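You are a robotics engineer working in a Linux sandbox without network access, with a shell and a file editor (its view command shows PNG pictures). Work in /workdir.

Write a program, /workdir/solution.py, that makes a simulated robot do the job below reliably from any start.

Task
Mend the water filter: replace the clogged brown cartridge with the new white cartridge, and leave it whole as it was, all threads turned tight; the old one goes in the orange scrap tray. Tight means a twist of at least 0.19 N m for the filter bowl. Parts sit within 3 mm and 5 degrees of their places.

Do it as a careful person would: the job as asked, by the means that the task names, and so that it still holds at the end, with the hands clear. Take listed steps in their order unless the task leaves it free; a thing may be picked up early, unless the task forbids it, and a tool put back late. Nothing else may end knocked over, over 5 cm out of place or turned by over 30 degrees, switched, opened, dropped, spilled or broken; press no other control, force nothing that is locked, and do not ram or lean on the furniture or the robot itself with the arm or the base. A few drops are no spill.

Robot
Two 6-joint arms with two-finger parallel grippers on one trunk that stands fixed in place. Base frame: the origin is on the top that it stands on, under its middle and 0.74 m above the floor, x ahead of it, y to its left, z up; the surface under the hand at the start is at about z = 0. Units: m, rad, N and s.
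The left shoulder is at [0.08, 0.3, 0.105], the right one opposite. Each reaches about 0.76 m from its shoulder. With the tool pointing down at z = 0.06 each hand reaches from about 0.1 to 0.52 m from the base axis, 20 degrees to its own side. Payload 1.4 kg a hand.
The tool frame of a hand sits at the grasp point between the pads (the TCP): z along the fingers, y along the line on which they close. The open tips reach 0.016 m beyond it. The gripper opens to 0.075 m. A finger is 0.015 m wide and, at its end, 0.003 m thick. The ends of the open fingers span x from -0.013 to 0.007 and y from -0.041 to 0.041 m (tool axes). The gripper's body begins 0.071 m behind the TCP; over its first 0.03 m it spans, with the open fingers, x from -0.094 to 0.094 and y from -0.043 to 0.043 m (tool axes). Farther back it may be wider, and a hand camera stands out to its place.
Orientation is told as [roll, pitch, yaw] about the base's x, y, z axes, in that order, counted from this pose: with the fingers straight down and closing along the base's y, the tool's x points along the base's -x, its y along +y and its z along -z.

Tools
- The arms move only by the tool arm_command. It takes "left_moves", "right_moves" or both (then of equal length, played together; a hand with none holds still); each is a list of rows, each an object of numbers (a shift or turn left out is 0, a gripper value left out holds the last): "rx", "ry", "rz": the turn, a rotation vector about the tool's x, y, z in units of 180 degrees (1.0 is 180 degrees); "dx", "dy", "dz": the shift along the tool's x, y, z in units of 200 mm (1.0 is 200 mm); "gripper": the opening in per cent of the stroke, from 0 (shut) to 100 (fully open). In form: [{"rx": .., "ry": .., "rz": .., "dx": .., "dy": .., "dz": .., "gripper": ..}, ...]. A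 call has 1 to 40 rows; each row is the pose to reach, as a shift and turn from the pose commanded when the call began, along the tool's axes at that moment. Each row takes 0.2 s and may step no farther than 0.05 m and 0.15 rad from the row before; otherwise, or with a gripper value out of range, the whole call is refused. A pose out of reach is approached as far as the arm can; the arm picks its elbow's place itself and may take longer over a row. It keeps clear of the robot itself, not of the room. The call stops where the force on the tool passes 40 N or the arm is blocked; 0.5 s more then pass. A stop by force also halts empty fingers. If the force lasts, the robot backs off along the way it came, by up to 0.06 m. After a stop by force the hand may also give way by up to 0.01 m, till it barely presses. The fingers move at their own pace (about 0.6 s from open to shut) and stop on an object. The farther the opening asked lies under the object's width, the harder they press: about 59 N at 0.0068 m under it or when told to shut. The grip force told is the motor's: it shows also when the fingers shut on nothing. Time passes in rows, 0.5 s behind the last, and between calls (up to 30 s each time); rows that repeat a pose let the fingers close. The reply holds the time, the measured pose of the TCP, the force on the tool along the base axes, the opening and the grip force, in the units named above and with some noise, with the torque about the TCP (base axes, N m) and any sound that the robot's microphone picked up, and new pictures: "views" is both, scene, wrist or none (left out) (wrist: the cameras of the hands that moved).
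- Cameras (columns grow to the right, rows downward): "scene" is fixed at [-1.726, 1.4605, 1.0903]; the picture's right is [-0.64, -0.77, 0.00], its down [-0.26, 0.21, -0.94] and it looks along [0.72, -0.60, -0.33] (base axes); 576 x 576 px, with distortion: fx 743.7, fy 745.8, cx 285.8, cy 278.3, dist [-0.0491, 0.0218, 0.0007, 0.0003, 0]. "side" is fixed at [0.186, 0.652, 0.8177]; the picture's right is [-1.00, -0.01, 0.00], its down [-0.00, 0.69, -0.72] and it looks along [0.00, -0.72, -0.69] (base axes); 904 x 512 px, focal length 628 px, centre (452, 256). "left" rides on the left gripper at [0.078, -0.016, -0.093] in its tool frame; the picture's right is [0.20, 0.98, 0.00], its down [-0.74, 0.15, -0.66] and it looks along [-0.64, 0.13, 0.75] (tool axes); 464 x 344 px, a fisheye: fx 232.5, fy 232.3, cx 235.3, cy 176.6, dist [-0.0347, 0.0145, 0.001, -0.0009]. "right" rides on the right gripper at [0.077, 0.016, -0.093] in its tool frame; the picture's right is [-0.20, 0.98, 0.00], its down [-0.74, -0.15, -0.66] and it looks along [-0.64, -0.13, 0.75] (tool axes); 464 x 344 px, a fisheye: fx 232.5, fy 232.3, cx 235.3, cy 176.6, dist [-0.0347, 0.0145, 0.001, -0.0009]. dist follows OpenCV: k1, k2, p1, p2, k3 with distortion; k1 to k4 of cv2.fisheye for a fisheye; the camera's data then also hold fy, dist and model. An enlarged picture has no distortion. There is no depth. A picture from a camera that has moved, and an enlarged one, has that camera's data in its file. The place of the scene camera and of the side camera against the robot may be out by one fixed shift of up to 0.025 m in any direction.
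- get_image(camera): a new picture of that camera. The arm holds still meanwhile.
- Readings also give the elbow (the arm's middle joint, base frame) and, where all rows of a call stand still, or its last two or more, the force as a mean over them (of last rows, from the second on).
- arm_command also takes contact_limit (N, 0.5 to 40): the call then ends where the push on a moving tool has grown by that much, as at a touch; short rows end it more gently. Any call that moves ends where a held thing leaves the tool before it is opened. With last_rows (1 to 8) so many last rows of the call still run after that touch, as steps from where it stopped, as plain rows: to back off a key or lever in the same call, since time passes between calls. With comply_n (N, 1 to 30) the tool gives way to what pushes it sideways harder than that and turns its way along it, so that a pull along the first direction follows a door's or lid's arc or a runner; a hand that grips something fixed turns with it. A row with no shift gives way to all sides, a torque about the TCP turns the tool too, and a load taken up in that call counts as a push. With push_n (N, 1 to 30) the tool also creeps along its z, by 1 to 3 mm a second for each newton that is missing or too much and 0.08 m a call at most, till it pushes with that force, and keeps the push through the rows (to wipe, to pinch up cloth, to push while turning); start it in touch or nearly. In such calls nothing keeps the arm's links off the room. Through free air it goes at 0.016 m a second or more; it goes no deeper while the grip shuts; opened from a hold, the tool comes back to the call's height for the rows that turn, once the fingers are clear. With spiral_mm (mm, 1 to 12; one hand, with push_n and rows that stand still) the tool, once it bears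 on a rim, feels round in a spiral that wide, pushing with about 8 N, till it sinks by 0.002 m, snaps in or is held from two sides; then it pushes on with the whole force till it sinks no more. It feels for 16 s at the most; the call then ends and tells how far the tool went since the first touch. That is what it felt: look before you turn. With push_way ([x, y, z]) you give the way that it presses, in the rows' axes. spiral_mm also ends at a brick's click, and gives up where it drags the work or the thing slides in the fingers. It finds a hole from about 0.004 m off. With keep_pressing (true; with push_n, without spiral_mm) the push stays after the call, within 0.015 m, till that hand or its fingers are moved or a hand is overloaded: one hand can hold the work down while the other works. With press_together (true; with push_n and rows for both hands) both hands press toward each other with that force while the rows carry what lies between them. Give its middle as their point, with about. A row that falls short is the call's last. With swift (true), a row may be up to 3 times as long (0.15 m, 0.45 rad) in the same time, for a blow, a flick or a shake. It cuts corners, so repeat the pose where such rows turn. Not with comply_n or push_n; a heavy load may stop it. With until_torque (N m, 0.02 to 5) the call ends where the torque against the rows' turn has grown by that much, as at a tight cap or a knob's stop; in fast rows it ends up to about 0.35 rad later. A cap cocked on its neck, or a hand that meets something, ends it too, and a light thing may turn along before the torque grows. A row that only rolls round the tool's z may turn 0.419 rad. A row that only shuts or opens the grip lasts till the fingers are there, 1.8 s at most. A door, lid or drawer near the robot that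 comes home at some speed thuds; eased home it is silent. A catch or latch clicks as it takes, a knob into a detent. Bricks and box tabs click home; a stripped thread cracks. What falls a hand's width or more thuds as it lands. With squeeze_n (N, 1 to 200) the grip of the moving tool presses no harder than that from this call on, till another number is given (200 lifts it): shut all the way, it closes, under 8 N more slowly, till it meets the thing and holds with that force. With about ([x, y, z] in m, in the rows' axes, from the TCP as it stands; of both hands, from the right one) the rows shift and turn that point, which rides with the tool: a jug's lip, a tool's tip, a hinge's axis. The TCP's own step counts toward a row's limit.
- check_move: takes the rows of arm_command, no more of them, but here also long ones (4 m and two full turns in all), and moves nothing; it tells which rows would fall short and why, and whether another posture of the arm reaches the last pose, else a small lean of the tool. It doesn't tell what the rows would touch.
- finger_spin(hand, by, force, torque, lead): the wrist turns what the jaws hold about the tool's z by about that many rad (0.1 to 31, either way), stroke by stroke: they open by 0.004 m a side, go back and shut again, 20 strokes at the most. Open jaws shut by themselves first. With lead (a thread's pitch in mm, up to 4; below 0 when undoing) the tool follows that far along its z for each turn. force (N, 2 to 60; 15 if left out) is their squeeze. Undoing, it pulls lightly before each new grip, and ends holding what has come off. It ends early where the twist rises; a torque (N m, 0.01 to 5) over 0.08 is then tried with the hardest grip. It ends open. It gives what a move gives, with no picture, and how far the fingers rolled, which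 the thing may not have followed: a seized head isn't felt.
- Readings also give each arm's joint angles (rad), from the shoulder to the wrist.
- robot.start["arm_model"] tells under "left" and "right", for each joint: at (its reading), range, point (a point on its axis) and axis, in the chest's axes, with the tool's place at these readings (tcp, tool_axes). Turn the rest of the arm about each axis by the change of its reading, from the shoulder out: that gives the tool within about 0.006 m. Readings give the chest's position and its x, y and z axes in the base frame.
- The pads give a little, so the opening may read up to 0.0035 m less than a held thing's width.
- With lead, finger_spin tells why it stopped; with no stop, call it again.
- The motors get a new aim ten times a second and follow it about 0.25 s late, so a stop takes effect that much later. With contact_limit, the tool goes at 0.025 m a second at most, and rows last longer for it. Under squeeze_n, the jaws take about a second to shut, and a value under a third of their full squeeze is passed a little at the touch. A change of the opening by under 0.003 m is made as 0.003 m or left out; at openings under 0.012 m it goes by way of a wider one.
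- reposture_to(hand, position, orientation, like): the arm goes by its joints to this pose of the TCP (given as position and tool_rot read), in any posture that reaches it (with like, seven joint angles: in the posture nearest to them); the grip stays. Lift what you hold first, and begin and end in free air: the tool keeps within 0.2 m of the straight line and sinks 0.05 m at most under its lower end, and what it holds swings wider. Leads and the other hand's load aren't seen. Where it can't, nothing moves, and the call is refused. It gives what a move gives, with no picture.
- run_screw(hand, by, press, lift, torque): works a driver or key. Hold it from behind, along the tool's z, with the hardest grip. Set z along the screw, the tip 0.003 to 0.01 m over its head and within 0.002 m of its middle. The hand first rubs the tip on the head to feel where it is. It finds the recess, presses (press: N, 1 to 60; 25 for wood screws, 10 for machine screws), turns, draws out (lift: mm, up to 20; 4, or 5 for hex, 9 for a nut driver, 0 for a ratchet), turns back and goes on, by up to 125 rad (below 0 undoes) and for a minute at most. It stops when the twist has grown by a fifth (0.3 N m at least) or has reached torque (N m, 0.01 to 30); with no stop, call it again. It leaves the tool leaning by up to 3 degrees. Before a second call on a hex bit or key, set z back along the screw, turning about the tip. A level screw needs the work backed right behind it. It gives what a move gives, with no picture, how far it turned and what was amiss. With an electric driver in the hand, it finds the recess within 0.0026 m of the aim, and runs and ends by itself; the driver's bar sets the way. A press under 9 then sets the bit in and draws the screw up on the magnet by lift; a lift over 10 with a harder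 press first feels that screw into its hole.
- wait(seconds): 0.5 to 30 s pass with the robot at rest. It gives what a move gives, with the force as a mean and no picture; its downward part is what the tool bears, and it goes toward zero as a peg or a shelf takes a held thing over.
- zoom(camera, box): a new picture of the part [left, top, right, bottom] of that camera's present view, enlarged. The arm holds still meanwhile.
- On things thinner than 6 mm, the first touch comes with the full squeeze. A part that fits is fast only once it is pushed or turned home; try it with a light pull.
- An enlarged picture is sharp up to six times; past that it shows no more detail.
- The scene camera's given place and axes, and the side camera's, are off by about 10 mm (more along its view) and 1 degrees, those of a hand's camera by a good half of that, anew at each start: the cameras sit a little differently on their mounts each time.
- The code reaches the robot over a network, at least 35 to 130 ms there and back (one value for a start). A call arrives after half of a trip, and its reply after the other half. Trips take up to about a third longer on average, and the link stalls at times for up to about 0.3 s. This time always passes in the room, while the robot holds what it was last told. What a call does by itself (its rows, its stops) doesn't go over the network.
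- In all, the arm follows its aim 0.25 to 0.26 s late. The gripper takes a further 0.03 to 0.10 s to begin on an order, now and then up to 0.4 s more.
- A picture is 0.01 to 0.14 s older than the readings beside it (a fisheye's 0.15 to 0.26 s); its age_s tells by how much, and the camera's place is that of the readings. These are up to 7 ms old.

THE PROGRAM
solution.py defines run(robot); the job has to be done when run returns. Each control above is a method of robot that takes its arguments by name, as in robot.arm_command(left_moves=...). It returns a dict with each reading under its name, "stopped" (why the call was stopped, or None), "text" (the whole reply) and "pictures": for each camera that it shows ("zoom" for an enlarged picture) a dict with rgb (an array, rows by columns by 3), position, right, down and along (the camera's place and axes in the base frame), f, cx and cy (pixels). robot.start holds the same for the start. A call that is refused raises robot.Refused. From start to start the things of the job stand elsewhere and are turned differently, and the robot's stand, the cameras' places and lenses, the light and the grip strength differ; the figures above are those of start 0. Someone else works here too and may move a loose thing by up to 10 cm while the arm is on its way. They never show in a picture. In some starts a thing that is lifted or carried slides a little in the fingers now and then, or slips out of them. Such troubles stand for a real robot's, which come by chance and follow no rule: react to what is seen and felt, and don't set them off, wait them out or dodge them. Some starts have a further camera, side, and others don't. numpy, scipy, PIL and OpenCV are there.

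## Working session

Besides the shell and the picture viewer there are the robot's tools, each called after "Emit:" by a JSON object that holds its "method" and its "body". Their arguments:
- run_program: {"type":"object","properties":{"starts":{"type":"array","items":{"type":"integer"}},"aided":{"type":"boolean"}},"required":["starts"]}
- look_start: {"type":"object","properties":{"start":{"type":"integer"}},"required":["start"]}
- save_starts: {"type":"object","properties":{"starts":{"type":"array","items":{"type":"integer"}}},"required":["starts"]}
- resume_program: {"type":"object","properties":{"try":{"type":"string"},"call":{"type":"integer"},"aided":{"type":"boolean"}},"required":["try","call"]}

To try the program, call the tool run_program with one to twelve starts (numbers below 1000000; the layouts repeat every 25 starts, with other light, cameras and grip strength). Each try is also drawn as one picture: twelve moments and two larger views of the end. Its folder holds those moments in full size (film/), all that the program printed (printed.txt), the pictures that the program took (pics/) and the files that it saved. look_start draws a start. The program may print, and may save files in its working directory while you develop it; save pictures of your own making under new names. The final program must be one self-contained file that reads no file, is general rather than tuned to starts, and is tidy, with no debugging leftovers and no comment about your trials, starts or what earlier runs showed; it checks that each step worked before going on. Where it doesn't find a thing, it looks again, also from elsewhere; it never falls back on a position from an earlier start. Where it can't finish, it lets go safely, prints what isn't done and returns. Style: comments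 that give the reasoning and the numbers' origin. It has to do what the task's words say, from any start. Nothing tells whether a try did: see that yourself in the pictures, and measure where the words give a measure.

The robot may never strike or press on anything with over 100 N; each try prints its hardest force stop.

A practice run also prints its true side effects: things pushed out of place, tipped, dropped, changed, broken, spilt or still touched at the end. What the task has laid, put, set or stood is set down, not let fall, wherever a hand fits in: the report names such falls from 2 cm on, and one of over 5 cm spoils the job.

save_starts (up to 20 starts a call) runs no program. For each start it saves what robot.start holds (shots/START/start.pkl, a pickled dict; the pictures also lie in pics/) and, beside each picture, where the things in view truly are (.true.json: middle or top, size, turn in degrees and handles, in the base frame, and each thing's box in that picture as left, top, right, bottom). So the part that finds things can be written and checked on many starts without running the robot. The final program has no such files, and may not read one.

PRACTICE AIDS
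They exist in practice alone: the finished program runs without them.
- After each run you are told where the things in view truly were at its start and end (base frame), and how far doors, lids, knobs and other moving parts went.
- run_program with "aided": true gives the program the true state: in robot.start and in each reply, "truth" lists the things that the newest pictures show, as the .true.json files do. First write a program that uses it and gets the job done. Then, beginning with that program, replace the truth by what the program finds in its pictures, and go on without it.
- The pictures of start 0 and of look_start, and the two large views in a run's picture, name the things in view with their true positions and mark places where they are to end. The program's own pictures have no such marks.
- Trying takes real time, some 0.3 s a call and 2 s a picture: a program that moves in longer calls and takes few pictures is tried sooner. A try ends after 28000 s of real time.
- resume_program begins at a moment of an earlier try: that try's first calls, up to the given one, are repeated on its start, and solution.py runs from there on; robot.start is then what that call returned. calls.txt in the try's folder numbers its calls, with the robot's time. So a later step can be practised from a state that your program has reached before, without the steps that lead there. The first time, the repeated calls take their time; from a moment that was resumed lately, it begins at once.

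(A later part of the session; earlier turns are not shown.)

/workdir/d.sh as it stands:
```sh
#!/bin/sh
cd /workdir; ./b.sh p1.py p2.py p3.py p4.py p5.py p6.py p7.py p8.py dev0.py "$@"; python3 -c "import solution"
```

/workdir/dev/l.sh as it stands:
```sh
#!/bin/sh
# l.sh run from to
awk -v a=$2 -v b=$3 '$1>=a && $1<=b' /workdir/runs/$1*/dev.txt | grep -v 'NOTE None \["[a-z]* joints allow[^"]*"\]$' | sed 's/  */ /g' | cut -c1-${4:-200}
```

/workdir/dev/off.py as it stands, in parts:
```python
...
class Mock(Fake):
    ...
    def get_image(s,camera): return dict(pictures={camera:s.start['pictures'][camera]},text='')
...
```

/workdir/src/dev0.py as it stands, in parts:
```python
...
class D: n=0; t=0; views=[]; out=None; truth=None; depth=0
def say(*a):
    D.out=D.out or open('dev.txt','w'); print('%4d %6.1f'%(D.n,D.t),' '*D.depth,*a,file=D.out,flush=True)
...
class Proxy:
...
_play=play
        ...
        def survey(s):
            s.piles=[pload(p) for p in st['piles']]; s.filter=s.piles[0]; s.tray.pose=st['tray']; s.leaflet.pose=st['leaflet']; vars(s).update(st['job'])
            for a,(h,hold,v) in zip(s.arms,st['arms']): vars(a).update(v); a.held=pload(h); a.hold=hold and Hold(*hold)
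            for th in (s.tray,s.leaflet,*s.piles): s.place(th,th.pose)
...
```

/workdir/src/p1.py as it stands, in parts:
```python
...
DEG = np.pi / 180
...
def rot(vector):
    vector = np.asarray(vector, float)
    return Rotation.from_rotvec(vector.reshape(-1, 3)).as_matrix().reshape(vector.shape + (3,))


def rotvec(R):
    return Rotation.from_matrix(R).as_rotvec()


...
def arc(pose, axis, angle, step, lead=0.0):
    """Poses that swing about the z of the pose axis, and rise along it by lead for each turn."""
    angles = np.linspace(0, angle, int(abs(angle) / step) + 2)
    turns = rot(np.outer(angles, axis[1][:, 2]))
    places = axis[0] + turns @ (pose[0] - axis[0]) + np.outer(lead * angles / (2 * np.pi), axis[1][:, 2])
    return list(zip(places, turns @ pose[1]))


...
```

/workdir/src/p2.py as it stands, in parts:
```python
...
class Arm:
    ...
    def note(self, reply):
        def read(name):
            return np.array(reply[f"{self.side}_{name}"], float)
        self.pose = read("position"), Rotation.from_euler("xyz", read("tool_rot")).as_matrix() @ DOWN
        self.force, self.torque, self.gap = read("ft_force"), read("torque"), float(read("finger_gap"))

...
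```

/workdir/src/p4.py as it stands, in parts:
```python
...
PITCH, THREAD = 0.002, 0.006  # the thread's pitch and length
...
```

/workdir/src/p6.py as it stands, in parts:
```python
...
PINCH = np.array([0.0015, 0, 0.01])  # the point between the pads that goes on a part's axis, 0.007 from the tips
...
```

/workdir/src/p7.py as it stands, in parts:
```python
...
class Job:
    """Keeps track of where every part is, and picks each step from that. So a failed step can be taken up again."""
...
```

```bash
cd /workdir && dev/l.sh 024_start4 647 722 170 | grep -v "LOOK" | head -150
```

```text
 647 0.0 STEP ['bas+whi+low+res+upp+car+str', 'bow'] [None, None]
 647 0.0 > take bowl bow right h0.070/t37 0.4026
 648 727.8 . r n1 g100 200 p [155.1 75.8 196.7] aim-p [-1.9 -1.9 2.6] [-0.5 0.6 0.5] F [ 0.2 1.7 -1.8] T [60.0 -30.0 -30.0] gap 74.9
 650 732.1 . r n17 p [435.2 -140.3 160.1] aim-p [-0.1 0.0 -1.6] [-0.3 0.2 0.8] F [ 0. -0.2 1.7] T [-40.0 30.0 -50.0] gap 74.9
 651 732.1 fit 0.84 L0.58 at [487.6 -112.9 0.6] moved [-7.1 2.0 0.6] lean [0.3 -1.3] <- find
 651 732.1 > close_in right bowl 0.0997
 652 733.4 . r n2 p [430.2 -141.0 159.1] aim-p [-0.5 -0.6 0.7] [0.0 0.1 0.6] F [3.7 1.5 1.6] T [-20.0 40.0 -30.0] gap 74.9
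 653 733.4 fit 0.85 L0.58 at [487.8 -113.7 1.5] moved [0.2 -0.8 0.9] lean [0.3 -1.4] <- follow
 654 735.6 . r n7 p [456.8 -129.2 121.0] aim-p [0.8 -0.5 -1.9] [0.2 0.2 -0.1] F [-1.7 -0.8 1.3] T [-50.0 40.0 -10.0] gap 74.9
 655 735.6 fit 0.88 L0.56 at [487.0 -114.7 1.2] moved [-0.9 -1.0 -0.3] lean [0.4 -1.4] <- follow
 656 737.2 . r n4 p [472.7 -123.3 97.4] aim-p [2.6 -1.6 -1.5] [-0.7 0.1 0.2] F [-1.5 -0.9 1.2] T [0.0 70.0 -10.0] gap 74.9
 657 737.2 fit 0.84 L0.61 at [487.3 -116.5 1.4] moved [0.3 -1.8 0.3] lean [0.3 -1.2] <- follow
 658 738.8 . r n4 p [487.6 -116.9 81.0] aim-p [-0.6 -4.7 -0.4] [-0.8 -0.1 0.2] F [-4.2 -2.4 -0.2] T [30.0 80.0 10.0] gap 74.9
 659 738.8 fit 0.77 L0.40 at [486.9 -116.7 1.5] moved [-0.4 -0.2 0.1] lean [0.1 -1.2] <- follow
 660 740.0 . r n2 p [484.5 -119.3 79.4] aim-p [-3.1 -5.2 0.6] [-0.9 0.2 0.1] F [4.8 2.5 1.2] T [40.0 30.0 0.0] gap 74.9
 661 740.0 fit 0.81 L0.42 at [487.0 -117.9 2.4] moved [0.2 -1.2 0.9] lean [-0.1 -1.1] <- follow
 662 741.3 . r n2 p [483.6 -120.8 82.3] aim-p [-3.1 -4.6 -1.8] [-1.0 0.5 -0.2] F [3.9 2. 0.4] T [20.0 -20.0 0.0] gap 74.9
 663 741.3 fit 0.80 L0.40 at [487.0 -117.1 3.2] moved [-0.1 0.8 0.8] lean [-0.0 -1.2] <- follow
 664 742.7 . r n1 g0 30 p [483.1 -120.4 82.8] aim-p [-2.6 -5.0 -2.3] [-0.8 0.6 -0.1] F [3.6 1.1 0.4] T [20.0 0.0 20.0] gap 66.3
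 665 742.7 fit 0.80 L0.38 at [486.6 -117.3 2.5] moved [-0.4 -0.2 -0.7] lean [0.1 -1.2] <- follow
 666 745.5 . r n10 p [483.0 -123.5 109.1] aim-p [-0.7 -1.1 4.4] [-0.4 -0.4 0.4] F [ 0.5 -0.5 -4.8] T [20.0 -50.0 -10.0] gap 66.3
 667 745.5 > parting bowl 
 667 745.5 fit 0.33 L0.37 at [486.1 -120.3 1.6] moved [-0.5 -3.0 -0.9] lean [0.0 -0.9] <- evidence
 667 745.5 fit 0.80 L0.38 at [485.7 -120.8 28.8] moved [0.1 0.1 0.0] lean [0.7 -1.0] <- evidence
 667 745.5 < parting bowl
 668 747.0 . r n3 p [484.0 -124.3 125.7] aim-p [-2.2 -1.7 0.1] [-0.5 0.3 0.3] F [ 0.3 0.3 -4. ] T [50.0 -30.0 -30.0] gap 66.3
 668 747.0 STEP ['bas+whi+low+res+upp+car+str'] [None, 'bow']
 668 747.0 > stack right filter 1.3279
 670 753.5 . r n27 p [169.3 127.6 262.3] aim-p [-1.7 0.3 -1.7] [-0.4 0.8 0.7] F [-1.5 -4.7 -5.2] T [70.0 -10.0 -30.0] gap 66.3
 671 753.5 fit 0.72 L0.38 at [170.7 133.0 182.0] moved [-0.2 -0.0 -0.0] lean [0.3 -1.0] <- measure_load
 671 753.5 fit 0.71 L0.38 at [170.7 133.0 182.0] moved [-0.2 -0.0 -0.0] lean [0.3 -1.0] <- measure_load
 671 753.5 fit 0.81 L0.09 at [159.7 138.1 2.2] moved [-7.5 5.5 2.2] lean [0.9 -0.5] <- find
 671 753.5 > centre right filter 0.1805 0.0030
 672 754.8 . r n2 p [161.3 132.6 263.1] aim-p [-1.9 -0.6 -1.9] [-0.4 1.3 -0.2] F [-0.6 -5.6 -5.3] T [10.0 -50.0 40.0] gap 66.3
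 673 754.8 fit 0.75 L0.38 at [162.1 137.1 182.4] moved [-0.1 0.1 0.0] lean [0.7 -0.5] <- measure_load
 673 754.8 fit 0.74 L0.38 at [162.1 137.1 182.4] moved [-0.1 0.1 0.0] lean [0.7 -0.5] <- measure_load
 673 754.8 fit 0.80 L0.09 at [159.2 137.7 2.1] moved [-0.5 -0.4 -0.1] lean [0.9 -0.5] <- follow
 673 754.8 > centre right filter 0.1549 0.0010
 674 756.4 . r n4 p [161.3 131.4 236.9] aim-p [-0.5 1.9 1.6] [1.1 0.7 -0.4] F [1.2 4.8 1.5] T [-50.0 -30.0 20.0] gap 66.3
 675 756.4 fit 0.73 L0.38 at [161.5 136.0 156.6] moved [-0.1 0.0 -0.0] lean [1.0 -0.3] <- measure_load
 675 756.4 fit 0.72 L0.38 at [161.6 136.0 156.6] moved [-0.1 0.0 -0.0] lean [1.0 -0.3] <- measure_load
 675 756.4 fit 0.68 L0.22 at [161.0 141.7 3.5] moved [1.8 4.0 1.5] lean [1.2 -1.2] <- follow
 676 757.7 . r n2 p [164.1 131.9 238.3] aim-p [0.5 2.8 2.3] [0.8 0.5 0.1] F [-0.4 4.6 1.3] T [-40.0 -30.0 -30.0] gap 66.3
 677 757.7 fit 0.76 L0.38 at [164.3 137.5 157.9] moved [0.1 -0.2 -0.0] lean [1.1 -1.4] <- measure_load
 677 757.7 fit 0.77 L0.38 at [164.3 137.5 157.9] moved [0.1 -0.2 -0.0] lean [1.1 -1.4] <- measure_load
 677 757.7 fit 0.73 L0.18 at [161.5 140.2 2.7] moved [0.5 -1.5 -0.8] lean [1.3 -1.1] <- follow
 677 757.7 > centre right filter 0.1293 0.0010
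 678 759.4 . r n4 p [163.4 130.5 212.7] aim-p [1.4 3.3 0.8] [0.4 0.6 0.4] F [1.7 5.1 1.4] T [-90.0 -10.0 -20.0] gap 66.3
 679 759.4 fit 0.69 L0.38 at [163.9 136.4 132.4] moved [-0.0 -0.3 -0.1] lean [1.1 -1.4] <- measure_load
 679 759.4 fit 0.70 L0.38 at [163.9 136.4 132.3] moved [-0.1 -0.3 -0.1] lean [1.1 -1.4] <- measure_load
 679 759.4 fit 0.70 L0.32 at [161.7 140.7 4.5] moved [0.1 0.5 1.8] lean [1.1 -1.3] <- follow
 680 760.7 . r n2 p [163.7 132.6 215.8] aim-p [0.7 -1.0 -3.4] [-1.0 0.6 0.6] F [-1.2 -4.6 -4.6] T [50.0 -20.0 -30.0] gap 66.3
 681 760.7 fit 0.76 L0.38 at [163.8 138.9 135.4] moved [0.1 0.3 0.1] lean [1.0 -1.8] <- measure_load
 681 760.7 fit 0.74 L0.38 at [163.8 139.0 135.4] moved [0.0 0.3 0.1] lean [1.1 -1.8] <- measure_load
 681 760.7 fit 0.60 L0.28 at [161.9 138.9 2.9] moved [0.3 -1.8 -1.6] lean [1.0 -0.8] <- follow
 682 762.0 . r n2 p [165.7 131.9 214.6] aim-p [0.1 -1.9 -4.3] [-1.1 0.1 0.3] F [-1.5 -4.5 -4.6] T [60.0 40.0 -20.0] gap 66.3
 683 762.0 fit 0.72 L0.38 at [166.3 137.3 134.0] moved [-0.0 0.0 0.0] lean [0.9 -1.1] <- measure_load
 683 762.0 fit 0.73 L0.38 at [166.3 137.3 134.0] moved [0.0 0.0 -0.0] lean [0.9 -1.1] <- measure_load
 683 762.0 fit 0.57 L0.28 at [161.8 137.9 2.9] moved [-0.1 -1.0 -0.1] lean [0.9 -0.8] <- follow
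 684 763.2 . r n2 p [164.6 131.5 213.7] aim-p [-0.9 -2.2 -1.7] [-0.5 0.1 -0.8] F [ 0.9 2.4 -0.7] T [10.0 -20.0 60.0] gap 66.3
 685 763.2 fit 0.73 L0.38 at [164.8 136.5 133.0] moved [-0.0 -0.1 -0.0] lean [0.9 -0.9] <- measure_load
 685 763.2 fit 0.73 L0.38 at [164.8 136.5 133.0] moved [-0.0 -0.1 -0.0] lean [0.9 -0.9] <- measure_load
 685 763.2 fit 0.55 L0.30 at [160.6 138.2 3.6] moved [-1.2 0.4 0.7] lean [0.7 -1.0] <- follow
 686 764.5 . r n2 p [160.2 130.5 212.1] aim-p [2.0 1.3 2.3] [0.6 -0.2 -0.6] F [0.9 5.3 1.3] T [-60.0 40.0 50.0] gap 66.3
 687 764.5 fit 0.72 L0.38 at [160.8 135.5 131.7] moved [0.0 -0.1 -0.0] lean [0.7 -0.9] <- measure_load
 687 764.5 fit 0.71 L0.38 at [160.8 135.5 131.7] moved [-0.0 -0.1 -0.0] lean [0.7 -0.9] <- measure_load
 687 764.5 fit 0.66 L0.34 at [161.0 139.1 4.0] moved [0.4 0.9 0.5] lean [0.6 -1.2] <- follow
 687 764.5 > centre right filter 0.1037 0.0010
 688 766.2 . r n4 p [163.6 132.4 187.3] aim-p [0.7 0.3 1.9] [0.4 -0.5 0.4] F [0.5 4.1 0.5] T [-80.0 80.0 0.0] gap 66.3
 689 766.2 fit 0.77 L0.38 at [163.9 138.3 106.7] moved [0.1 0.4 0.1] lean [0.6 -1.1] <- measure_load
 689 766.2 fit 0.77 L0.38 at [163.9 138.3 106.7] moved [0.1 0.5 0.1] lean [0.6 -1.1] <- measure_load
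 689 766.2 fit 0.69 L0.32 at [161.6 136.7 6.4] moved [0.6 -2.4 2.4] lean [0.7 -1.0] <- follow
 690 767.5 . r n2 p [162.2 131.1 190.1] aim-p [-0.3 -3.9 0.6] [-0.6 0.3 0.6] F [ 0.2 1.6 -4. ] T [60.0 0.0 -50.0] gap 66.3
 691 767.5 fit 0.74 L0.38 at [163.2 136.4 109.6] moved [-0.1 0.0 0.0] lean [0.6 -1.2] <- measure_load
 691 767.5 fit 0.73 L0.38 at [163.2 136.4 109.6] moved [-0.1 0.0 0.0] lean [0.6 -1.2] <- measure_load
 691 767.5 fit 0.71 L0.28 at [159.8 134.2 7.1] moved [-1.8 -2.6 0.7] lean [1.0 -0.7] <- follow
 692 768.8 . r n2 p [161.6 128.5 193.8] aim-p [-0.6 -3.4 -1.8] [-0.4 0.4 0.3] F [-1.2 0.1 -3. ] T [40.0 -10.0 -50.0] gap 66.3
 693 768.8 fit 0.76 L0.38 at [162.1 133.8 113.0] moved [-0.0 0.0 -0.0] lean [1.0 -0.9] <- measure_load
 693 768.8 fit 0.75 L0.38 at [162.0 133.7 113.0] moved [-0.0 -0.0 -0.0] lean [1.0 -0.9] <- measure_load
 693 768.8 fit 0.76 L0.30 at [159.8 134.0 8.1] moved [0.0 -0.2 1.0] lean [1.1 -0.7] <- follow
 694 770.0 . r n2 p [161.0 126.6 192.6] aim-p [-0.1 -0.7 -0.9] [-0.3 0.3 0.0] F [0.9 5.8 1.2] T [-10.0 10.0 20.0] gap 66.3
 695 770.0 fit 0.76 L0.38 at [161.4 131.6 112.2] moved [-0.0 -0.0 0.0] lean [1.1 -0.7] <- measure_load
 695 770.0 fit 0.76 L0.38 at [161.4 131.6 112.2] moved [-0.0 -0.0 -0.0] lean [1.1 -0.7] <- measure_load
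 695 770.0 fit 0.76 L0.36 at [159.9 133.9 8.6] moved [0.1 -0.1 0.6] lean [1.0 -0.8] <- follow
 695 770.0 > centre right filter 0.0781 0.0010
 696 771.7 . r n4 p [160.4 126.5 166.3] aim-p [1.0 2.6 1.9] [0.7 -0.0 -0.5] F [1.8 4.4 0.2] T [-60.0 50.0 40.0] gap 66.3
 697 771.7 fit 0.75 L0.38 at [160.5 131.1 86.1] moved [0.0 -0.5 -0.1] lean [0.9 -0.6] <- measure_load
 697 771.7 fit 0.75 L0.38 at [160.5 131.1 86.1] moved [0.0 -0.5 -0.1] lean [0.9 -0.6] <- measure_load
 697 771.7 fit 0.80 L0.29 at [159.6 134.6 8.5] moved [-0.3 0.7 -0.2] lean [1.2 -1.4] <- follow
 698 773.2 . r n2 p [162.5 126.4 166.4] aim-p [-0.5 2.9 2.0] [0.7 0.4 -0.1] F [0.6 4.3 0.1] T [-50.0 -10.0 -10.0] gap 66.3
 699 773.2 fit 0.66 L0.38 at [161.9 132.7 86.1] moved [0.0 0.2 0.0] lean [1.4 -1.5] <- measure_load
 699 773.2 fit 0.68 L0.38 at [161.9 132.7 86.1] moved [0.0 0.2 0.0] lean [1.4 -1.5] <- measure_load
 699 773.2 fit 0.80 L0.31 at [159.8 134.4 7.7] moved [0.2 -0.2 -0.7] lean [1.3 -1.5] <- follow
 699 773.2 > centre right filter 0.0525 0.0010
 700 774.9 . r n4 p [159.9 126.7 141.1] aim-p [1.6 2.1 0.5] [0.6 0.0 -0.4] F [ 1.7 5.1 -0.1] T [-80.0 0.0 50.0] gap 66.3
 701 774.9 fit 0.73 L0.38 at [159.6 132.2 60.3] moved [0.0 -0.5 -0.1] lean [1.4 -1.5] <- measure_load
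 701 774.9 fit 0.70 L0.38 at [159.5 132.2 60.3] moved [-0.0 -0.5 -0.1] lean [1.4 -1.6] <- measure_load
 701 774.9 fit 0.79 L0.32 at [158.8 135.7 7.0] moved [-1.0 1.2 -0.7] lean [1.4 -1.4] <- follow
 702 776.2 . r n2 p [160.6 128.3 141.0] aim-p [1.6 2.8 -0.9] [0.1 0.3 -0.3] F [ 0.4 -2.1 -1.1] T [-60.0 40.0 40.0] gap 66.3
 703 776.2 fit 0.77 L0.38 at [160.5 134.3 60.5] moved [0.1 0.5 0.1] lean [1.3 -1.8] <- measure_load
 703 776.2 fit 0.76 L0.38 at [160.6 134.3 60.5] moved [0.2 0.6 0.1] lean [1.3 -1.8] <- measure_load
 703 776.2 fit 0.72 L0.34 at [159.2 134.8 5.6] moved [0.5 -0.9 -1.4] lean [1.2 -1.6] <- follow
 704 777.5 . r n2 p [159.5 129.3 138.1] aim-p [2.1 -0.4 -1.3] [0.2 -0.2 -0.3] F [-1. -3.5 -2.6] T [-20.0 60.0 0.0] gap 66.3
 705 777.5 fit 0.76 L0.38 at [159.4 135.5 57.5] moved [-0.1 0.3 0.0] lean [1.3 -1.5] <- measure_load
 705 777.5 fit 0.77 L0.38 at [159.4 135.5 57.5] moved [-0.1 0.3 0.0] lean [1.3 -1.5] <- measure_load
 705 777.5 fit 0.68 L0.35 at [158.4 134.9 4.5] moved [-0.8 0.1 -1.1] lean [1.0 -1.5] <- follow
 706 778.9 . r n2 p [158.0 128.4 135.5] aim-p [2.2 0.4 3.1] [0.8 -0.4 -0.5] F [1.1 3. 0.5] T [-50.0 60.0 40.0] gap 66.3
 707 778.9 fit 0.75 L0.38 at [158.1 133.8 54.4] moved [-0.1 -0.1 -0.0] lean [1.2 -1.2] <- measure_load
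 707 778.9 fit 0.75 L0.38 at [158.1 133.7 54.4] moved [-0.1 -0.2 -0.0] lean [1.2 -1.2] <- measure_load
 707 778.9 fit 0.79 L0.35 at [159.6 134.8 4.8] moved [1.2 -0.1 0.3] lean [1.2 -1.5] <- follow
 708 780.2 . r n2 p [161.2 128.5 137.6] aim-p [1.4 -1.3 2.0] [0.0 0.0 0.2] F [-0.9 0.8 -3.7] T [0.0 40.0 -40.0] gap 66.3
 709 780.2 fit 0.71 L0.38 at [161.3 133.9 57.0] moved [-0.0 -0.7 -0.1] lean [1.0 -1.7] <- measure_load
 709 780.2 fit 0.71 L0.38 at [161.2 133.8 57.0] moved [-0.1 -0.8 -0.1] lean [1.1 -1.7] <- measure_load
 709 780.2 fit 0.76 L0.32 at [161.5 134.7 6.2] moved [1.8 -0.1 1.4] lean [1.3 -1.6] <- follow
 710 782.9 . r n9 p [162.2 128.1 126.7] aim-p [1.6 1.4 -2.3] [0.4 0.2 0.6] F [-0.9 -1.6 -1.2] T [-60.0 20.0 -30.0] gap 66.3
 711 782.9 fit 0.79 L0.38 at [162.3 134.4 46.1] moved [-0.0 1.0 0.1] lean [1.3 -1.7] <- measure_load
 711 782.9 fit 0.80 L0.38 at [162.3 134.4 46.1] moved [-0.0 1.0 0.1] lean [1.3 -1.6] <- measure_load
 711 782.9 fit 0.78 L0.42 at [161.1 134.4 5.3] moved [-0.4 -0.3 -0.9] lean [1.4 -1.4] <- follow
 711 782.9 > withdraw right
 712 783.9 . r n1 p [162.2 128.1 126.9] aim-p [0.9 0.2 -0.7] [0.0 0.0 0.1] F [ 0.6 -1.5 -2.3] T [-20.0 0.0 0.0] gap 66.3
 713 785.0 . r n1 g100 200 p [162.4 129.2 127.3] aim-p [0.7 -0.9 -1.1] [-0.3 0.1 0.1] F [-0.5 -2.3 -0.1] T [-30.0 20.0 -20.0] gap 74.9
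 714 788.0 . r n12 p [150.4 70.4 205.9] aim-p [-0.7 -4.5 -0.7] [-1.1 0.3 0.6] F [ 0.3 0.5 -2.6] T [70.0 -30.0 -50.0] gap 74.9
 715 788.0 fit 0.72 L0.87 at [158.9 135.5 4.4] moved [-5.3 -0.2 4.4] lean [1.5 -1.0] <- find
 715 788.0 STEP ['bas+whi+low+res+upp+car+str+bow'] [None, None]
 715 788.0 > tighten
 716 789.1 . r n1 g100 200 p [150.3 70.1 205.9] aim-p [-0.6 -4.2 -0.7] [-1.1 0.3 0.6] F [ 0.2 0.6 -2.4] T [40.0 -20.0 -40.0] gap 74.9
 718 792.5 . r n13 p [186.2 100.4 241.1] aim-p [-0.6 -3.0 -5.1] [-1.4 1.5 -0.3] F [-2.5 -4.1 -3.3] T [30.0 -120.0 10.0] gap 74.9
 719 792.5 fit 0.70 L0.61 at [159.9 135.8 4.7] moved [-4.9 4.3 4.7] lean [1.0 -1.0] <- find
 719 792.5 > close_in right filter 0.0600
 720 794.3 . r n5 p [170.7 119.0 208.1] aim-p [-1.3 0.8 1.1] [0.2 0.7 0.1] F [2.7 4.6 3.3] T [-40.0 -50.0 10.0] gap 74.9
 721 794.3 fit 0.72 L0.60 at [160.3 138.8 6.6] moved [0.4 3.0 1.9] lean [0.9 -1.6] <- follow
 722 795.8 . r n3 p [164.2 130.1 196.1] aim-p [1.7 0.3 -1.3] [-0.3 -0.3 -0.5] F [2.3 2.8 2.3] T [10.0 30.0 30.0] gap 74.9
```

View /workdir/runs/024_start4/film.png

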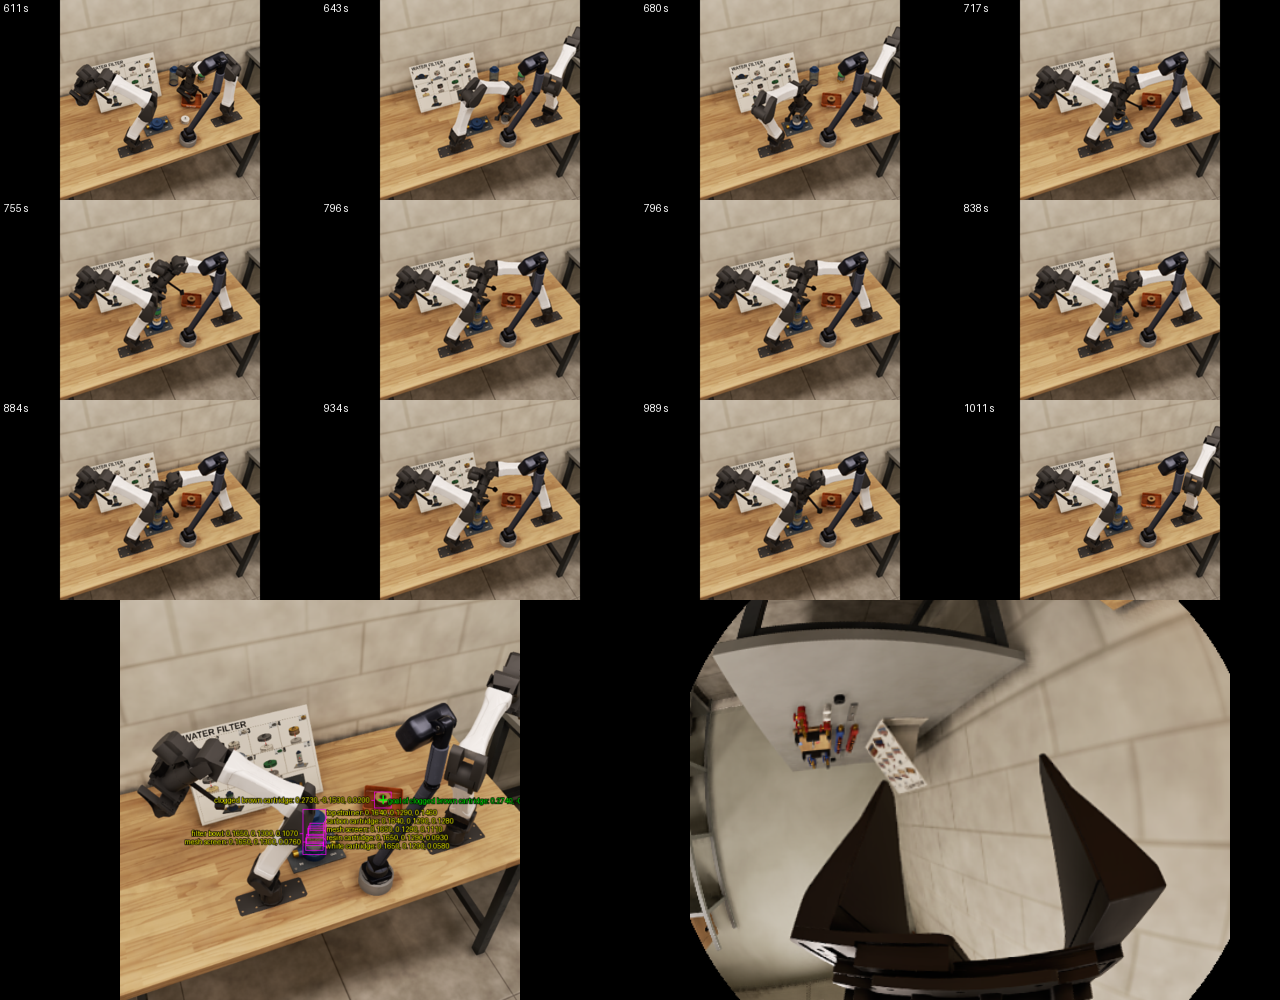

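```bash
cd /workdir && dev/l.sh 024_start4 722 840 190 | grep -E "NOTE| 0.3 p|g0 30|LOOK" | sed -E 's/LOOK.*(bowl\([^)]*\)).*/\1/' | uniq -f2 | tail -48; dev/l.sh 024_start4 826 840 200 | grep -v LOOK
```

```text
 723 795.8 bowl(165 130 113 t0 y-26)
 726 799.5 . r n1 g0 30 p [165.0 128.1 192.7] aim-p [1.1 1.3 0.8] [-0.0 0.0 -0.1] F [-0.6 -3.7 0.9] T [50.0 -20.0 30.0] gap 34.3
 728 806.3 . r n27 0.3 p [158.4 129.9 189.2] aim-p [1.6 -0.2 1.8] [0.2 -0.3 -1.5] F [ 1.8 -5.2 -0.3] T [-190.0 30.0 90.0] gap 34.3
 732 812.6 bowl(165 130 113 t0 y-115)
 735 815.7 . r n1 g0 30 p [167.1 125.7 192.1] aim-p [-1.9 -0.2 -1.9] [-0.2 0.4 0.7] F [-0.7 -2.8 -0.1] T [-50.0 -80.0 -90.0] gap 34.3
 737 822.5 . r n27 0.3 p [157.1 128.8 189.4] aim-p [1.7 2.9 -1.4] [0.3 0.1 -1.7] F [ 0.5 -5.6 0.2] T [-180.0 120.0 80.0] gap 34.3
 741 828.3 bowl(165 130 112 t0 y162)
 742 830.2 . r n1 g0 30 p [167.4 125.1 189.7] aim-p [-2.2 0.4 0.0] [-0.1 0.4 0.5] F [-0.7 -1.9 -0.9] T [120.0 -130.0 -70.0] gap 33.5
 744 837.0 . r n27 0.3 p [156.2 128.3 187.3] aim-p [3.0 1.0 0.1] [0.2 -0.4 -1.7] F [ 1.1 -4.6 -1. ] T [0.0 -20.0 80.0] gap 33.5
 748 842.7 bowl(165 130 112 t0 y76)
 753 846.8 . r n1 g0 30 p [165.6 126.1 192.0] aim-p [-0.1 4.2 -0.0] [0.5 0.3 -0.1] F [2.5 2.4 5.1] T [-260.0 -50.0 -30.0] gap 33.5
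 755 853.7 . r n27 0.3 p [157.0 128.8 189.4] aim-p [4.4 1.5 0.1] [0.7 -0.6 -1.2] F [ 1.2 -0.9 0.6] T [-130.0 120.0 90.0] gap 33.5
 759 859.6 bowl(165 130 111 t0 y-13)
 760 861.5 . r n1 g0 30 p [164.4 128.3 192.8] aim-p [1.1 2.0 -1.3] [-0.1 0.3 0.5] F [2.9 4.6 6.2] T [-200.0 -10.0 -60.0] gap 33.5
 762 868.3 . r n27 0.3 p [161.4 130.0 190.0] aim-p [3.0 0.7 -1.0] [0.2 -0.0 -2.0] F [-0.9 -3.9 -0.5] T [-270.0 -100.0 100.0] gap 33.5
 766 874.4 bowl(165 130 111 t0 y-100)
 769 877.5 . r n1 g0 30 p [166.5 124.4 188.9] aim-p [-2.5 -2.4 0.2] [-0.6 0.9 0.0] F [ 0.3 0.7 -0.2] T [80.0 -100.0 -70.0] gap 33.5
 771 884.3 . r n27 0.3 p [154.9 128.3 186.0] aim-p [1.2 4.8 1.1] [1.0 0.2 -1.1] F [ 2.7 -4.9 0.1] T [60.0 190.0 80.0] gap 33.5
 775 890.4 bowl(165 130 110 t0 y174)
 776 892.2 . r n1 g0 30 p [166.4 123.6 189.2] aim-p [-2.4 -1.6 -0.6] [-0.7 1.1 0.3] F [3.1 4.9 5.7] T [-170.0 -50.0 0.0] gap 33.9
 778 899.1 . r n27 0.3 p [155.3 126.6 186.5] aim-p [1.4 1.2 -0.0] [0.4 0.6 -2.3] F [ 0. -3.6 0. ] T [-410.0 -130.0 120.0] gap 33.9
 782 904.9 bowl(165 130 110 t0 y92)
 783 906.7 . r n1 g0 30 p [166.7 122.8 188.8] aim-p [-2.7 -0.8 -0.7] [-0.7 1.4 0.4] F [0.7 1.4 0.1] T [0.0 -110.0 -100.0] gap 34.3
 785 913.6 . r n27 0.3 p [155.2 125.7 186.3] aim-p [1.1 0.3 -0.3] [0.1 0.6 -2.5] F [-0.3 -3.6 -0.1] T [-410.0 -240.0 130.0] gap 34.3
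 789 919.7 bowl(165 130 109 t0 y10)
 790 921.5 . r n1 g0 30 p [166.1 124.0 188.4] aim-p [-2.1 -2.0 -0.8] [-0.8 1.3 0.3] F [0.6 1.1 0.1] T [100.0 -140.0 -100.0] gap 33.9
 792 928.6 . r n27 0.3 p [155.4 127.2 185.7] aim-p [1.7 0.8 -0.2] [0.2 0.4 -2.0] F [ 0. -3.2 -0.5] T [-270.0 -140.0 100.0] gap 33.9
 796 934.1 bowl(165 130 109 t0 y-69)
 797 935.7 . r n1 g0 30 p [165.9 124.0 186.4] aim-p [-1.9 -2.0 0.8] [-0.8 0.8 0.6] F [ 0.4 -0.4 0.2] T [20.0 -10.0 -60.0] gap 33.5
 799 942.6 . r n27 0.3 p [155.1 127.2 184.5] aim-p [1.8 0.5 0.5] [0.3 0.2 -2.2] F [ 1. -3.7 0. ] T [-320.0 -180.0 90.0] gap 33.5
 803 948.9 bowl(165 130 108 t0 y-156)
 806 952.0 . r n1 g0 30 p [166.1 125.8 188.8] aim-p [0.5 -0.2 -2.8] [-0.6 0.4 -0.4] F [-2.1 -6.3 0.6] T [190.0 -130.0 -50.0] gap 33.9
 808 958.8 . r n27 0.3 p [156.7 128.5 186.1] aim-p [0.5 1.2 -2.4] [0.0 0.9 -2.3] F [ 0.5 -3.9 0.1] T [-460.0 -160.0 130.0] gap 33.9
 812 964.3 bowl(165 130 108 t0 y124)
 813 966.1 . r n1 g0 30 p [167.0 125.3 185.6] aim-p [-0.4 0.3 -0.1] [-0.3 0.6 0.3] F [-2.7 -4.7 -0.2] T [270.0 -80.0 -100.0] gap 34.3
 815 973.1 . r n27 0.3 p [156.8 127.7 182.9] aim-p [2.8 -2.4 0.3] [-0.5 0.5 -2.0] F [ 0.6 -3.2 -0.3] T [-410.0 -70.0 120.0] gap 34.3
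 819 979.2 bowl(165 130 107 t0 y38)
 820 981.0 . r n1 g0 30 p [165.8 125.6 185.2] aim-p [0.7 -0.0 -0.2] [-0.3 0.5 0.4] F [-2.1 -3.9 0.1] T [120.0 -120.0 -60.0] gap 33.9
 822 988.7 NOTE stopped in row 24 (right hand): the torque grew by the amount asked; the commanded pose is now the measured one ['stopped in row 24 (right hand): the torque grew by the amoun
 822 988.7 . r n27 0.3 p [159.1 126.6 183.4] aim-p [0.0 0.0 0.0] [0.0 0.0 0.0] F [-1.3 4.7 4.6] T [-380.0 -100.0 -340.0] gap 33.9
 826 993.6 bowl(165 130 107 t0 y-33)
 829 996.6 . r n1 g0 30 p [166.9 125.1 185.1] aim-p [-1.4 0.3 2.5] [0.0 0.7 -1.2] F [2.9 6.5 4. ] T [-380.0 150.0 60.0] gap 33.9
 831 999.4 NOTE stopped in row 4 (right hand): the torque grew by the amount asked; the commanded pose is now the measured one ['stopped in row 4 (right hand): the torque grew by the amount 
 831 999.4 . r n27 0.3 p [164.1 125.3 184.6] aim-p [0.0 0.0 0.0] [0.0 0.0 0.0] F [-0.4 -2.3 0.1] T [-210.0 320.0 250.0] gap 34.3
 826 993.6 fit 0.66 L0.58 at [159.7 132.9 4.7] moved [1.6 0.9 -0.4] lean [1.5 -1.4] <- follow
 827 994.8 . r n2 p [166.1 125.0 185.0] aim-p [-0.6 0.4 2.6] [0.2 0.5 -1.4] F [1.4 4.5 1.7] T [-50.0 -30.0 -20.0] gap 53.8
 828 994.8 fit 0.66 L0.59 at [160.8 136.2 6.0] moved [1.1 3.2 1.3] lean [1.2 -1.5] <- follow
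 829 996.6 . r n1 g0 30 p [166.9 125.1 185.1] aim-p [-1.4 0.3 2.5] [0.0 0.7 -1.2] F [2.9 6.5 4. ] T [-380.0 150.0 60.0] gap 33.9
 830 997.5 . r n1 p [165.9 125.5 184.7] aim-p [-0.4 -0.0 0.9] [-0.3 0.5 -1.4] F [3.6 5.7 4.7] T [-410.0 190.0 120.0] gap 33.9
 831 999.4 NOTE stopped in row 4 (right hand): the torque grew by the amount asked; the commanded pose is now the measured one ['stopped in row 4 (right hand): the torque grew by the amount asked; the
 831 999.4 . r n27 0.3 p [164.1 125.3 184.6] aim-p [0.0 0.0 0.0] [0.0 0.0 0.0] F [-0.4 -2.3 0.1] T [-210.0 320.0 250.0] gap 34.3
 831 999.4 > withdraw right
 832 1000.3 . r n1 p [164.2 125.3 184.6] aim-p [-0.1 0.0 0.0] [0.0 0.0 0.0] F [ 0.2 -1.6 -0.6] T [-180.0 230.0 220.0] gap 34.3
 833 1001.4 . r n1 g100 200 p [165.2 125.8 184.9] aim-p [-1.1 -0.5 -0.3] [-0.0 0.3 -0.0] F [-1.7 -4.8 -3.5] T [40.0 -50.0 -20.0] gap 74.9
 834 1003.6 . r n8 p [181.1 92.0 229.5] aim-p [-2.6 -3.1 3.0] [0.5 0.2 0.2] F [-0.5 0.2 -2.4] T [50.0 -50.0 -80.0] gap 74.9
 836 1011.0 . r n33 p [213.5 -510.8 331.9] aim-p [-4.4 -2.2 -1.9] [-0.2 -0.8 -1.1] F [ 0.5 -0.4 3. ] T [10.0 40.0 40.0] gap 74.9
 836 1011.0 END real 344 cpu 8
```

```bash
cd /workdir && cat > src/e4.py <<'E'
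MAX_FAILURES=0
def _run(r):
    job=Job(r); job.survey(); arm=job.arms[1]; arm.note(r.r.start); arm.aim=arm.pose; job.arms[0].note(r.r.start); D.n=831
    axis=(np.array([.1608,.1362,.006]),rot(np.array([1.5,1.2,0])*DEG)); axis=(axis[0]+(arm.pose[0]+arm.pose[1]@PINCH-axis[0]-0.1725*axis[1][:,2])*[1,1,0],axis[1]); R0=arm.pose[1]; a=0
    def go(d,n,lim=9):
        nonlocal a
        for k in range(n):
            a+=d; p=arc(arm.aim,axis,d*DEG,0.1,PITCH)[-1]; _play({arm:[p,p,p]}); T=arm.torque+np.cross(arm.pose[0]-axis[0],arm.force); txt=D.last['text']
            r.get_image(camera='right'); y=[(t['yaw'],t['centre'][2]) for t in D.truth if 'bowl' in t['name']]
            say('cmd %.1f read %.1f true'%(a,rotvec(arm.pose[1]@R0.T)[2]/DEG),y,'Tz %.2f axis %.2f'%(arm.torque[2],T@axis[1][:,2]),'F',arm.force,'gap %.1f'%(arm.gap*1e3))
            if abs(arm.torque[2])>lim: break
    go(3,16); go(-3,16); go(-2,22,1.0); go(3,12)
E
./d.sh e4.py; echo /workdir/runs/024_start4/state_715.pkl > resume.txt
```

```text
(no output)
```

Emit:
{"method": "resume_program", "body": {"try": "024_start4", "call": 831, "aided": true}}

```text
start 4: the program ran to its end; ended at 1089 s after 132 calls; force stops 0; side effects: wf bowl is still touched; picture: runs/025_start4/film.png
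truly, at the start (base frame, m): white cartridge middle [0.139, -0.047, 0.016], turned 175.0 degrees; mesh screen middle [0.165, 0.13, 0.076], turned -90.0 degrees; resin cartridge middle [0.165, 0.13, 0.093], turned -90.0 degrees; mesh screen middle [0.165, 0.13, 0.111], turned -90.0 degrees; carbon cartridge middle [0.165, 0.13, 0.128], turned -90.0 degrees; top strainer middle [0.165, 0.13, 0.146], turned -90.0 degrees; filter bowl middle [0.165, 0.13, 0.107], turned -90.0 degrees; clogged brown cartridge middle [0.165, 0.13, 0.058], turned -90.0 degrees; orange scrap tray top [0.274, -0.156, 0.004], turned -119.0 degrees; filter leaflet middle [0.489, 0.22, 0.133], turned -89.0 degrees; orange scrap tray middle [0.274, -0.156, 0.014], turned -119.0 degrees
truly, at the end (base frame, m): white cartridge middle [0.165, 0.129, 0.058], turned -178.0 degrees; mesh screen middle [0.165, 0.13, 0.076], turned -93.0 degrees; resin cartridge middle [0.165, 0.129, 0.093], turned -92.0 degrees; mesh screen middle [0.165, 0.129, 0.111], turned -92.0 degrees; carbon cartridge middle [0.164, 0.129, 0.128], turned -92.0 degrees; top strainer middle [0.164, 0.129, 0.146], turned -92.0 degrees; filter bowl middle [0.165, 0.13, 0.107], turned -13.0 degrees; clogged brown cartridge middle [0.273, -0.153, 0.02], turned 63.0 degrees; orange scrap tray top [0.274, -0.156, 0.004], turned -119.0 degrees; orange scrap tray middle [0.274, -0.156, 0.014], turned -119.0 degrees; filter leaflet middle [0.489, 0.22, 0.133], turned -89.0 degrees
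```

```bash
cd /workdir && dev/l.sh 025_start4 0 9999 150 | cut -d' ' -f4-
```

```text
cmd 3.0 read 1.0 true [(-40.0, 0.107)] Tz -0.39 axis -0.41 F [-2.5 -3.2 0.2] gap 33.9
cmd 6.0 read 4.3 true [(-37.0, 0.107)] Tz -0.39 axis -0.42 F [-3.9 -3.7 0. ] gap 33.9
cmd 9.0 read 7.3 true [(-34.0, 0.107)] Tz -0.40 axis -0.44 F [-3.6 -4.6 0.6] gap 33.9
cmd 12.0 read 10.2 true [(-31.0, 0.107)] Tz -0.35 axis -0.38 F [-3.6 -3.9 -0.7] gap 33.9
cmd 15.0 read 13.6 true [(-28.0, 0.107)] Tz -0.32 axis -0.35 F [-3.1 -3.6 -0.7] gap 33.9
cmd 18.0 read 16.4 true [(-25.0, 0.107)] Tz -0.25 axis -0.29 F [-2.5 -4.7 -0.3] gap 33.9
cmd 21.0 read 19.7 true [(-22.0, 0.107)] Tz -0.24 axis -0.28 F [-3.3 -3.7 -0.6] gap 33.9
cmd 24.0 read 22.7 true [(-19.0, 0.107)] Tz -0.15 axis -0.18 F [-3. -3.1 -0.2] gap 33.9
cmd 27.0 read 25.5 true [(-16.0, 0.107)] Tz -0.14 axis -0.18 F [-3.4 -3.9 -1. ] gap 33.9
cmd 30.0 read 29.0 true [(-13.0, 0.107)] Tz -0.08 axis -0.12 F [-2.8 -4.9 -0.4] gap 33.9
cmd 33.0 read 31.3 true [(-11.0, 0.107)] Tz -0.10 axis -0.14 F [-2.1 -3.4 0.1] gap 33.9
NOTE None ['right hand out of reach, approached as far as the arm can: row 1 (row 1: joint 4 at its end (1 is at the shoulder); short by 0
cmd 36.0 read 31.3 true [(-11.0, 0.107)] Tz -0.11 axis -0.14 F [-1.3 -2.1 0.2] gap 33.9
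cmd 39.0 read 32.0 true [(-10.0, 0.107)] Tz -0.07 axis -0.10 F [ 1.4 -3.1 0.7] gap 33.9
cmd 42.0 read 33.0 true [(-10.0, 0.107)] Tz -0.16 axis -0.17 F [5. 3.4 9.6] gap 34.3
cmd 45.0 read 33.9 true [(-9.0, 0.107)] Tz -0.15 axis -0.19 F [ 3.3 -0.5 7.8] gap 34.3
cmd 48.0 read 35.0 true [(-8.0, 0.107)] Tz -0.11 axis -0.13 F [ 8.2 2. 16.2] gap 34.7
cmd 45.0 read 33.9 true [(-10.0, 0.107)] Tz 0.03 axis 0.02 F [ 8.9 3.1 17.2] gap 34.7
cmd 42.0 read 31.4 true [(-12.0, 0.107)] Tz 0.05 axis 0.04 F [ 9.5 2.1 15.5] gap 34.7
cmd 39.0 read 28.9 true [(-15.0, 0.107)] Tz 0.09 axis 0.08 F [ 9.2 -0.3 15.6] gap 34.7
cmd 36.0 read 26.4 true [(-17.0, 0.107)] Tz 0.11 axis 0.11 F [ 7.5 1. 14.2] gap 34.7
cmd 33.0 read 23.4 true [(-21.0, 0.107)] Tz 0.16 axis 0.16 F [ 8.7 0.8 14.2] gap 34.7
cmd 30.0 read 20.2 true [(-24.0, 0.107)] Tz 0.21 axis 0.21 F [ 8.4 0.8 13.6] gap 34.7
cmd 27.0 read 17.4 true [(-27.0, 0.107)] Tz 0.25 axis 0.25 F [ 8.6 -0.9 14.5] gap 34.7
cmd 24.0 read 15.3 true [(-29.0, 0.107)] Tz 0.29 axis 0.29 F [ 6.8 -0.6 14.1] gap 34.7
cmd 21.0 read 12.4 true [(-32.0, 0.107)] Tz 0.28 axis 0.28 F [ 6.6 -0.6 13.2] gap 34.7
cmd 18.0 read 9.6 true [(-35.0, 0.107)] Tz 0.38 axis 0.38 F [ 6.9 -1. 12.5] gap 34.7
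cmd 15.0 read 6.6 true [(-38.0, 0.107)] Tz 0.39 axis 0.40 F [ 7.1 -0.2 12.8] gap 34.7
cmd 12.0 read 3.6 true [(-41.0, 0.107)] Tz 0.36 axis 0.37 F [ 6.7 -3.2 11.3] gap 34.7
cmd 9.0 read 2.5 true [(-41.0, 0.107)] Tz 0.96 axis 0.97 F [ 9.1 -3.3 14.9] gap 34.7
cmd 6.0 read 0.3 true [(-41.0, 0.107)] Tz 1.05 axis 1.06 F [ 7.7 -3.7 15.2] gap 35.1
cmd 3.0 read -3.2 true [(-41.0, 0.107)] Tz 0.82 axis 0.84 F [ 6.3 -4. 14.8] gap 35.1
cmd 0.0 read -7.5 true [(-41.0, 0.107)] Tz 0.57 axis 0.59 F [ 5.6 -6.2 14.4] gap 35.1
cmd -2.0 read -9.2 true [(-41.0, 0.107)] Tz 0.58 axis 0.61 F [ 6.6 -4.3 13.9] gap 34.7
cmd -4.0 read -11.9 true [(-41.0, 0.107)] Tz 0.41 axis 0.44 F [ 5.3 -7.7 13.5] gap 34.7
cmd -6.0 read -14.1 true [(-41.0, 0.107)] Tz 0.54 axis 0.57 F [ 5.6 -5.9 16.5] gap 34.3
cmd -8.0 read -15.8 true [(-41.0, 0.107)] Tz 0.53 axis 0.56 F [ 4.6 -5.4 14.1] gap 33.9
cmd -10.0 read -17.3 true [(-41.0, 0.107)] Tz 0.62 axis 0.66 F [ 5.4 -5.8 14.9] gap 33.9
cmd -12.0 read -20.1 true [(-41.0, 0.107)] Tz 0.41 axis 0.45 F [ 3.6 -9.8 9.1] gap 33.9
cmd -14.0 read -21.0 true [(-41.0, 0.107)] Tz 0.63 axis 0.66 F [ 4.5 -4.9 14. ] gap 33.9
cmd -16.0 read -22.2 true [(-41.0, 0.107)] Tz 0.86 axis 0.90 F [ 6.4 -5. 13.8] gap 33.9
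cmd -18.0 read -23.9 true [(-41.0, 0.107)] Tz 0.89 axis 0.94 F [ 4.8 -10.1 8.1] gap 33.9
cmd -20.0 read -25.6 true [(-41.0, 0.107)] Tz 0.78 axis 0.82 F [ 4. -5.2 13.3] gap 33.9
cmd -22.0 read -27.5 true [(-41.0, 0.107)] Tz 0.84 axis 0.87 F [ 1.3 -8.9 9.6] gap 34.3
cmd -24.0 read -29.9 true [(-41.0, 0.107)] Tz 0.66 axis 0.70 F [ 2. -7.4 12.2] gap 34.3
cmd -26.0 read -32.6 true [(-41.0, 0.107)] Tz 0.54 axis 0.59 F [ 0.7 -10.7 11.6] gap 34.3
cmd -28.0 read -35.0 true [(-41.0, 0.107)] Tz 0.41 axis 0.46 F [ 1.9 -7.2 14.8] gap 33.9
cmd -30.0 read -37.3 true [(-41.0, 0.107)] Tz 0.43 axis 0.48 F [ 2.1 -6.3 13.9] gap 33.5
cmd -32.0 read -39.0 true [(-41.0, 0.107)] Tz 0.50 axis 0.56 F [ 1. -9.4 13.3] gap 33.5
cmd -34.0 read -40.9 true [(-41.0, 0.107)] Tz 0.46 axis 0.53 F [ 0.7 -10.9 10.5] gap 33.5
cmd -36.0 read -42.8 true [(-41.0, 0.107)] Tz 0.51 axis 0.61 F [ 2.1 -11.3 10.3] gap 33.1
cmd -38.0 read -44.7 true [(-41.0, 0.107)] Tz 0.54 axis 0.60 F [ 0.7 -8.9 12. ] gap 33.1
cmd -40.0 read -46.6 true [(-41.0, 0.107)] Tz 0.63 axis 0.70 F [ 0.5 -10. 10.5] gap 33.5
cmd -42.0 read -47.7 true [(-41.0, 0.107)] Tz 0.65 axis 0.71 F [-0.3 -9.6 12. ] gap 33.5
cmd -44.0 read -50.2 true [(-41.0, 0.107)] Tz 0.50 axis 0.58 F [ -1. -11.3 11.3] gap 33.5
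cmd -41.0 read -50.6 true [(-41.0, 0.107)] Tz -0.17 axis -0.17 F [-2.6 -5.6 14.1] gap 33.1
cmd -38.0 read -49.5 true [(-41.0, 0.107)] Tz -0.43 axis -0.45 F [-3.7 -5.3 13.9] gap 33.1
cmd -35.0 read -46.5 true [(-38.0, 0.107)] Tz -0.46 axis -0.46 F [-2.4 -5.9 13.9] gap 33.1
cmd -32.0 read -44.0 true [(-35.0, 0.107)] Tz -0.46 axis -0.47 F [-3.2 -6.5 13.1] gap 33.1
cmd -29.0 read -40.7 true [(-32.0, 0.107)] Tz -0.40 axis -0.39 F [-2.5 -8.3 15.5] gap 33.1
cmd -26.0 read -37.1 true [(-29.0, 0.107)] Tz -0.35 axis -0.32 F [ -2.8 -12.7 11.1] gap 33.1
cmd -23.0 read -34.4 true [(-26.0, 0.107)] Tz -0.34 axis -0.33 F [-1.4 -8.7 16. ] gap 33.1
cmd -20.0 read -32.0 true [(-24.0, 0.107)] Tz -0.35 axis -0.32 F [ -0.8 -12.1 13.2] gap 33.5
cmd -17.0 read -29.3 true [(-21.0, 0.107)] Tz -0.31 axis -0.29 F [ 0.4 -9. 15.4] gap 33.5
cmd -14.0 read -26.2 true [(-18.0, 0.107)] Tz -0.28 axis -0.25 F [ 1.2 -10.3 13.1] gap 33.5
cmd -11.0 read -23.5 true [(-16.0, 0.107)] Tz -0.25 axis -0.21 F [ 2.4 -10.7 12.9] gap 33.5
cmd -8.0 read -20.4 true [(-13.0, 0.107)] Tz -0.18 axis -0.15 F [ 2. -11.9 12.9] gap 33.5
END real 137 cpu 1
```

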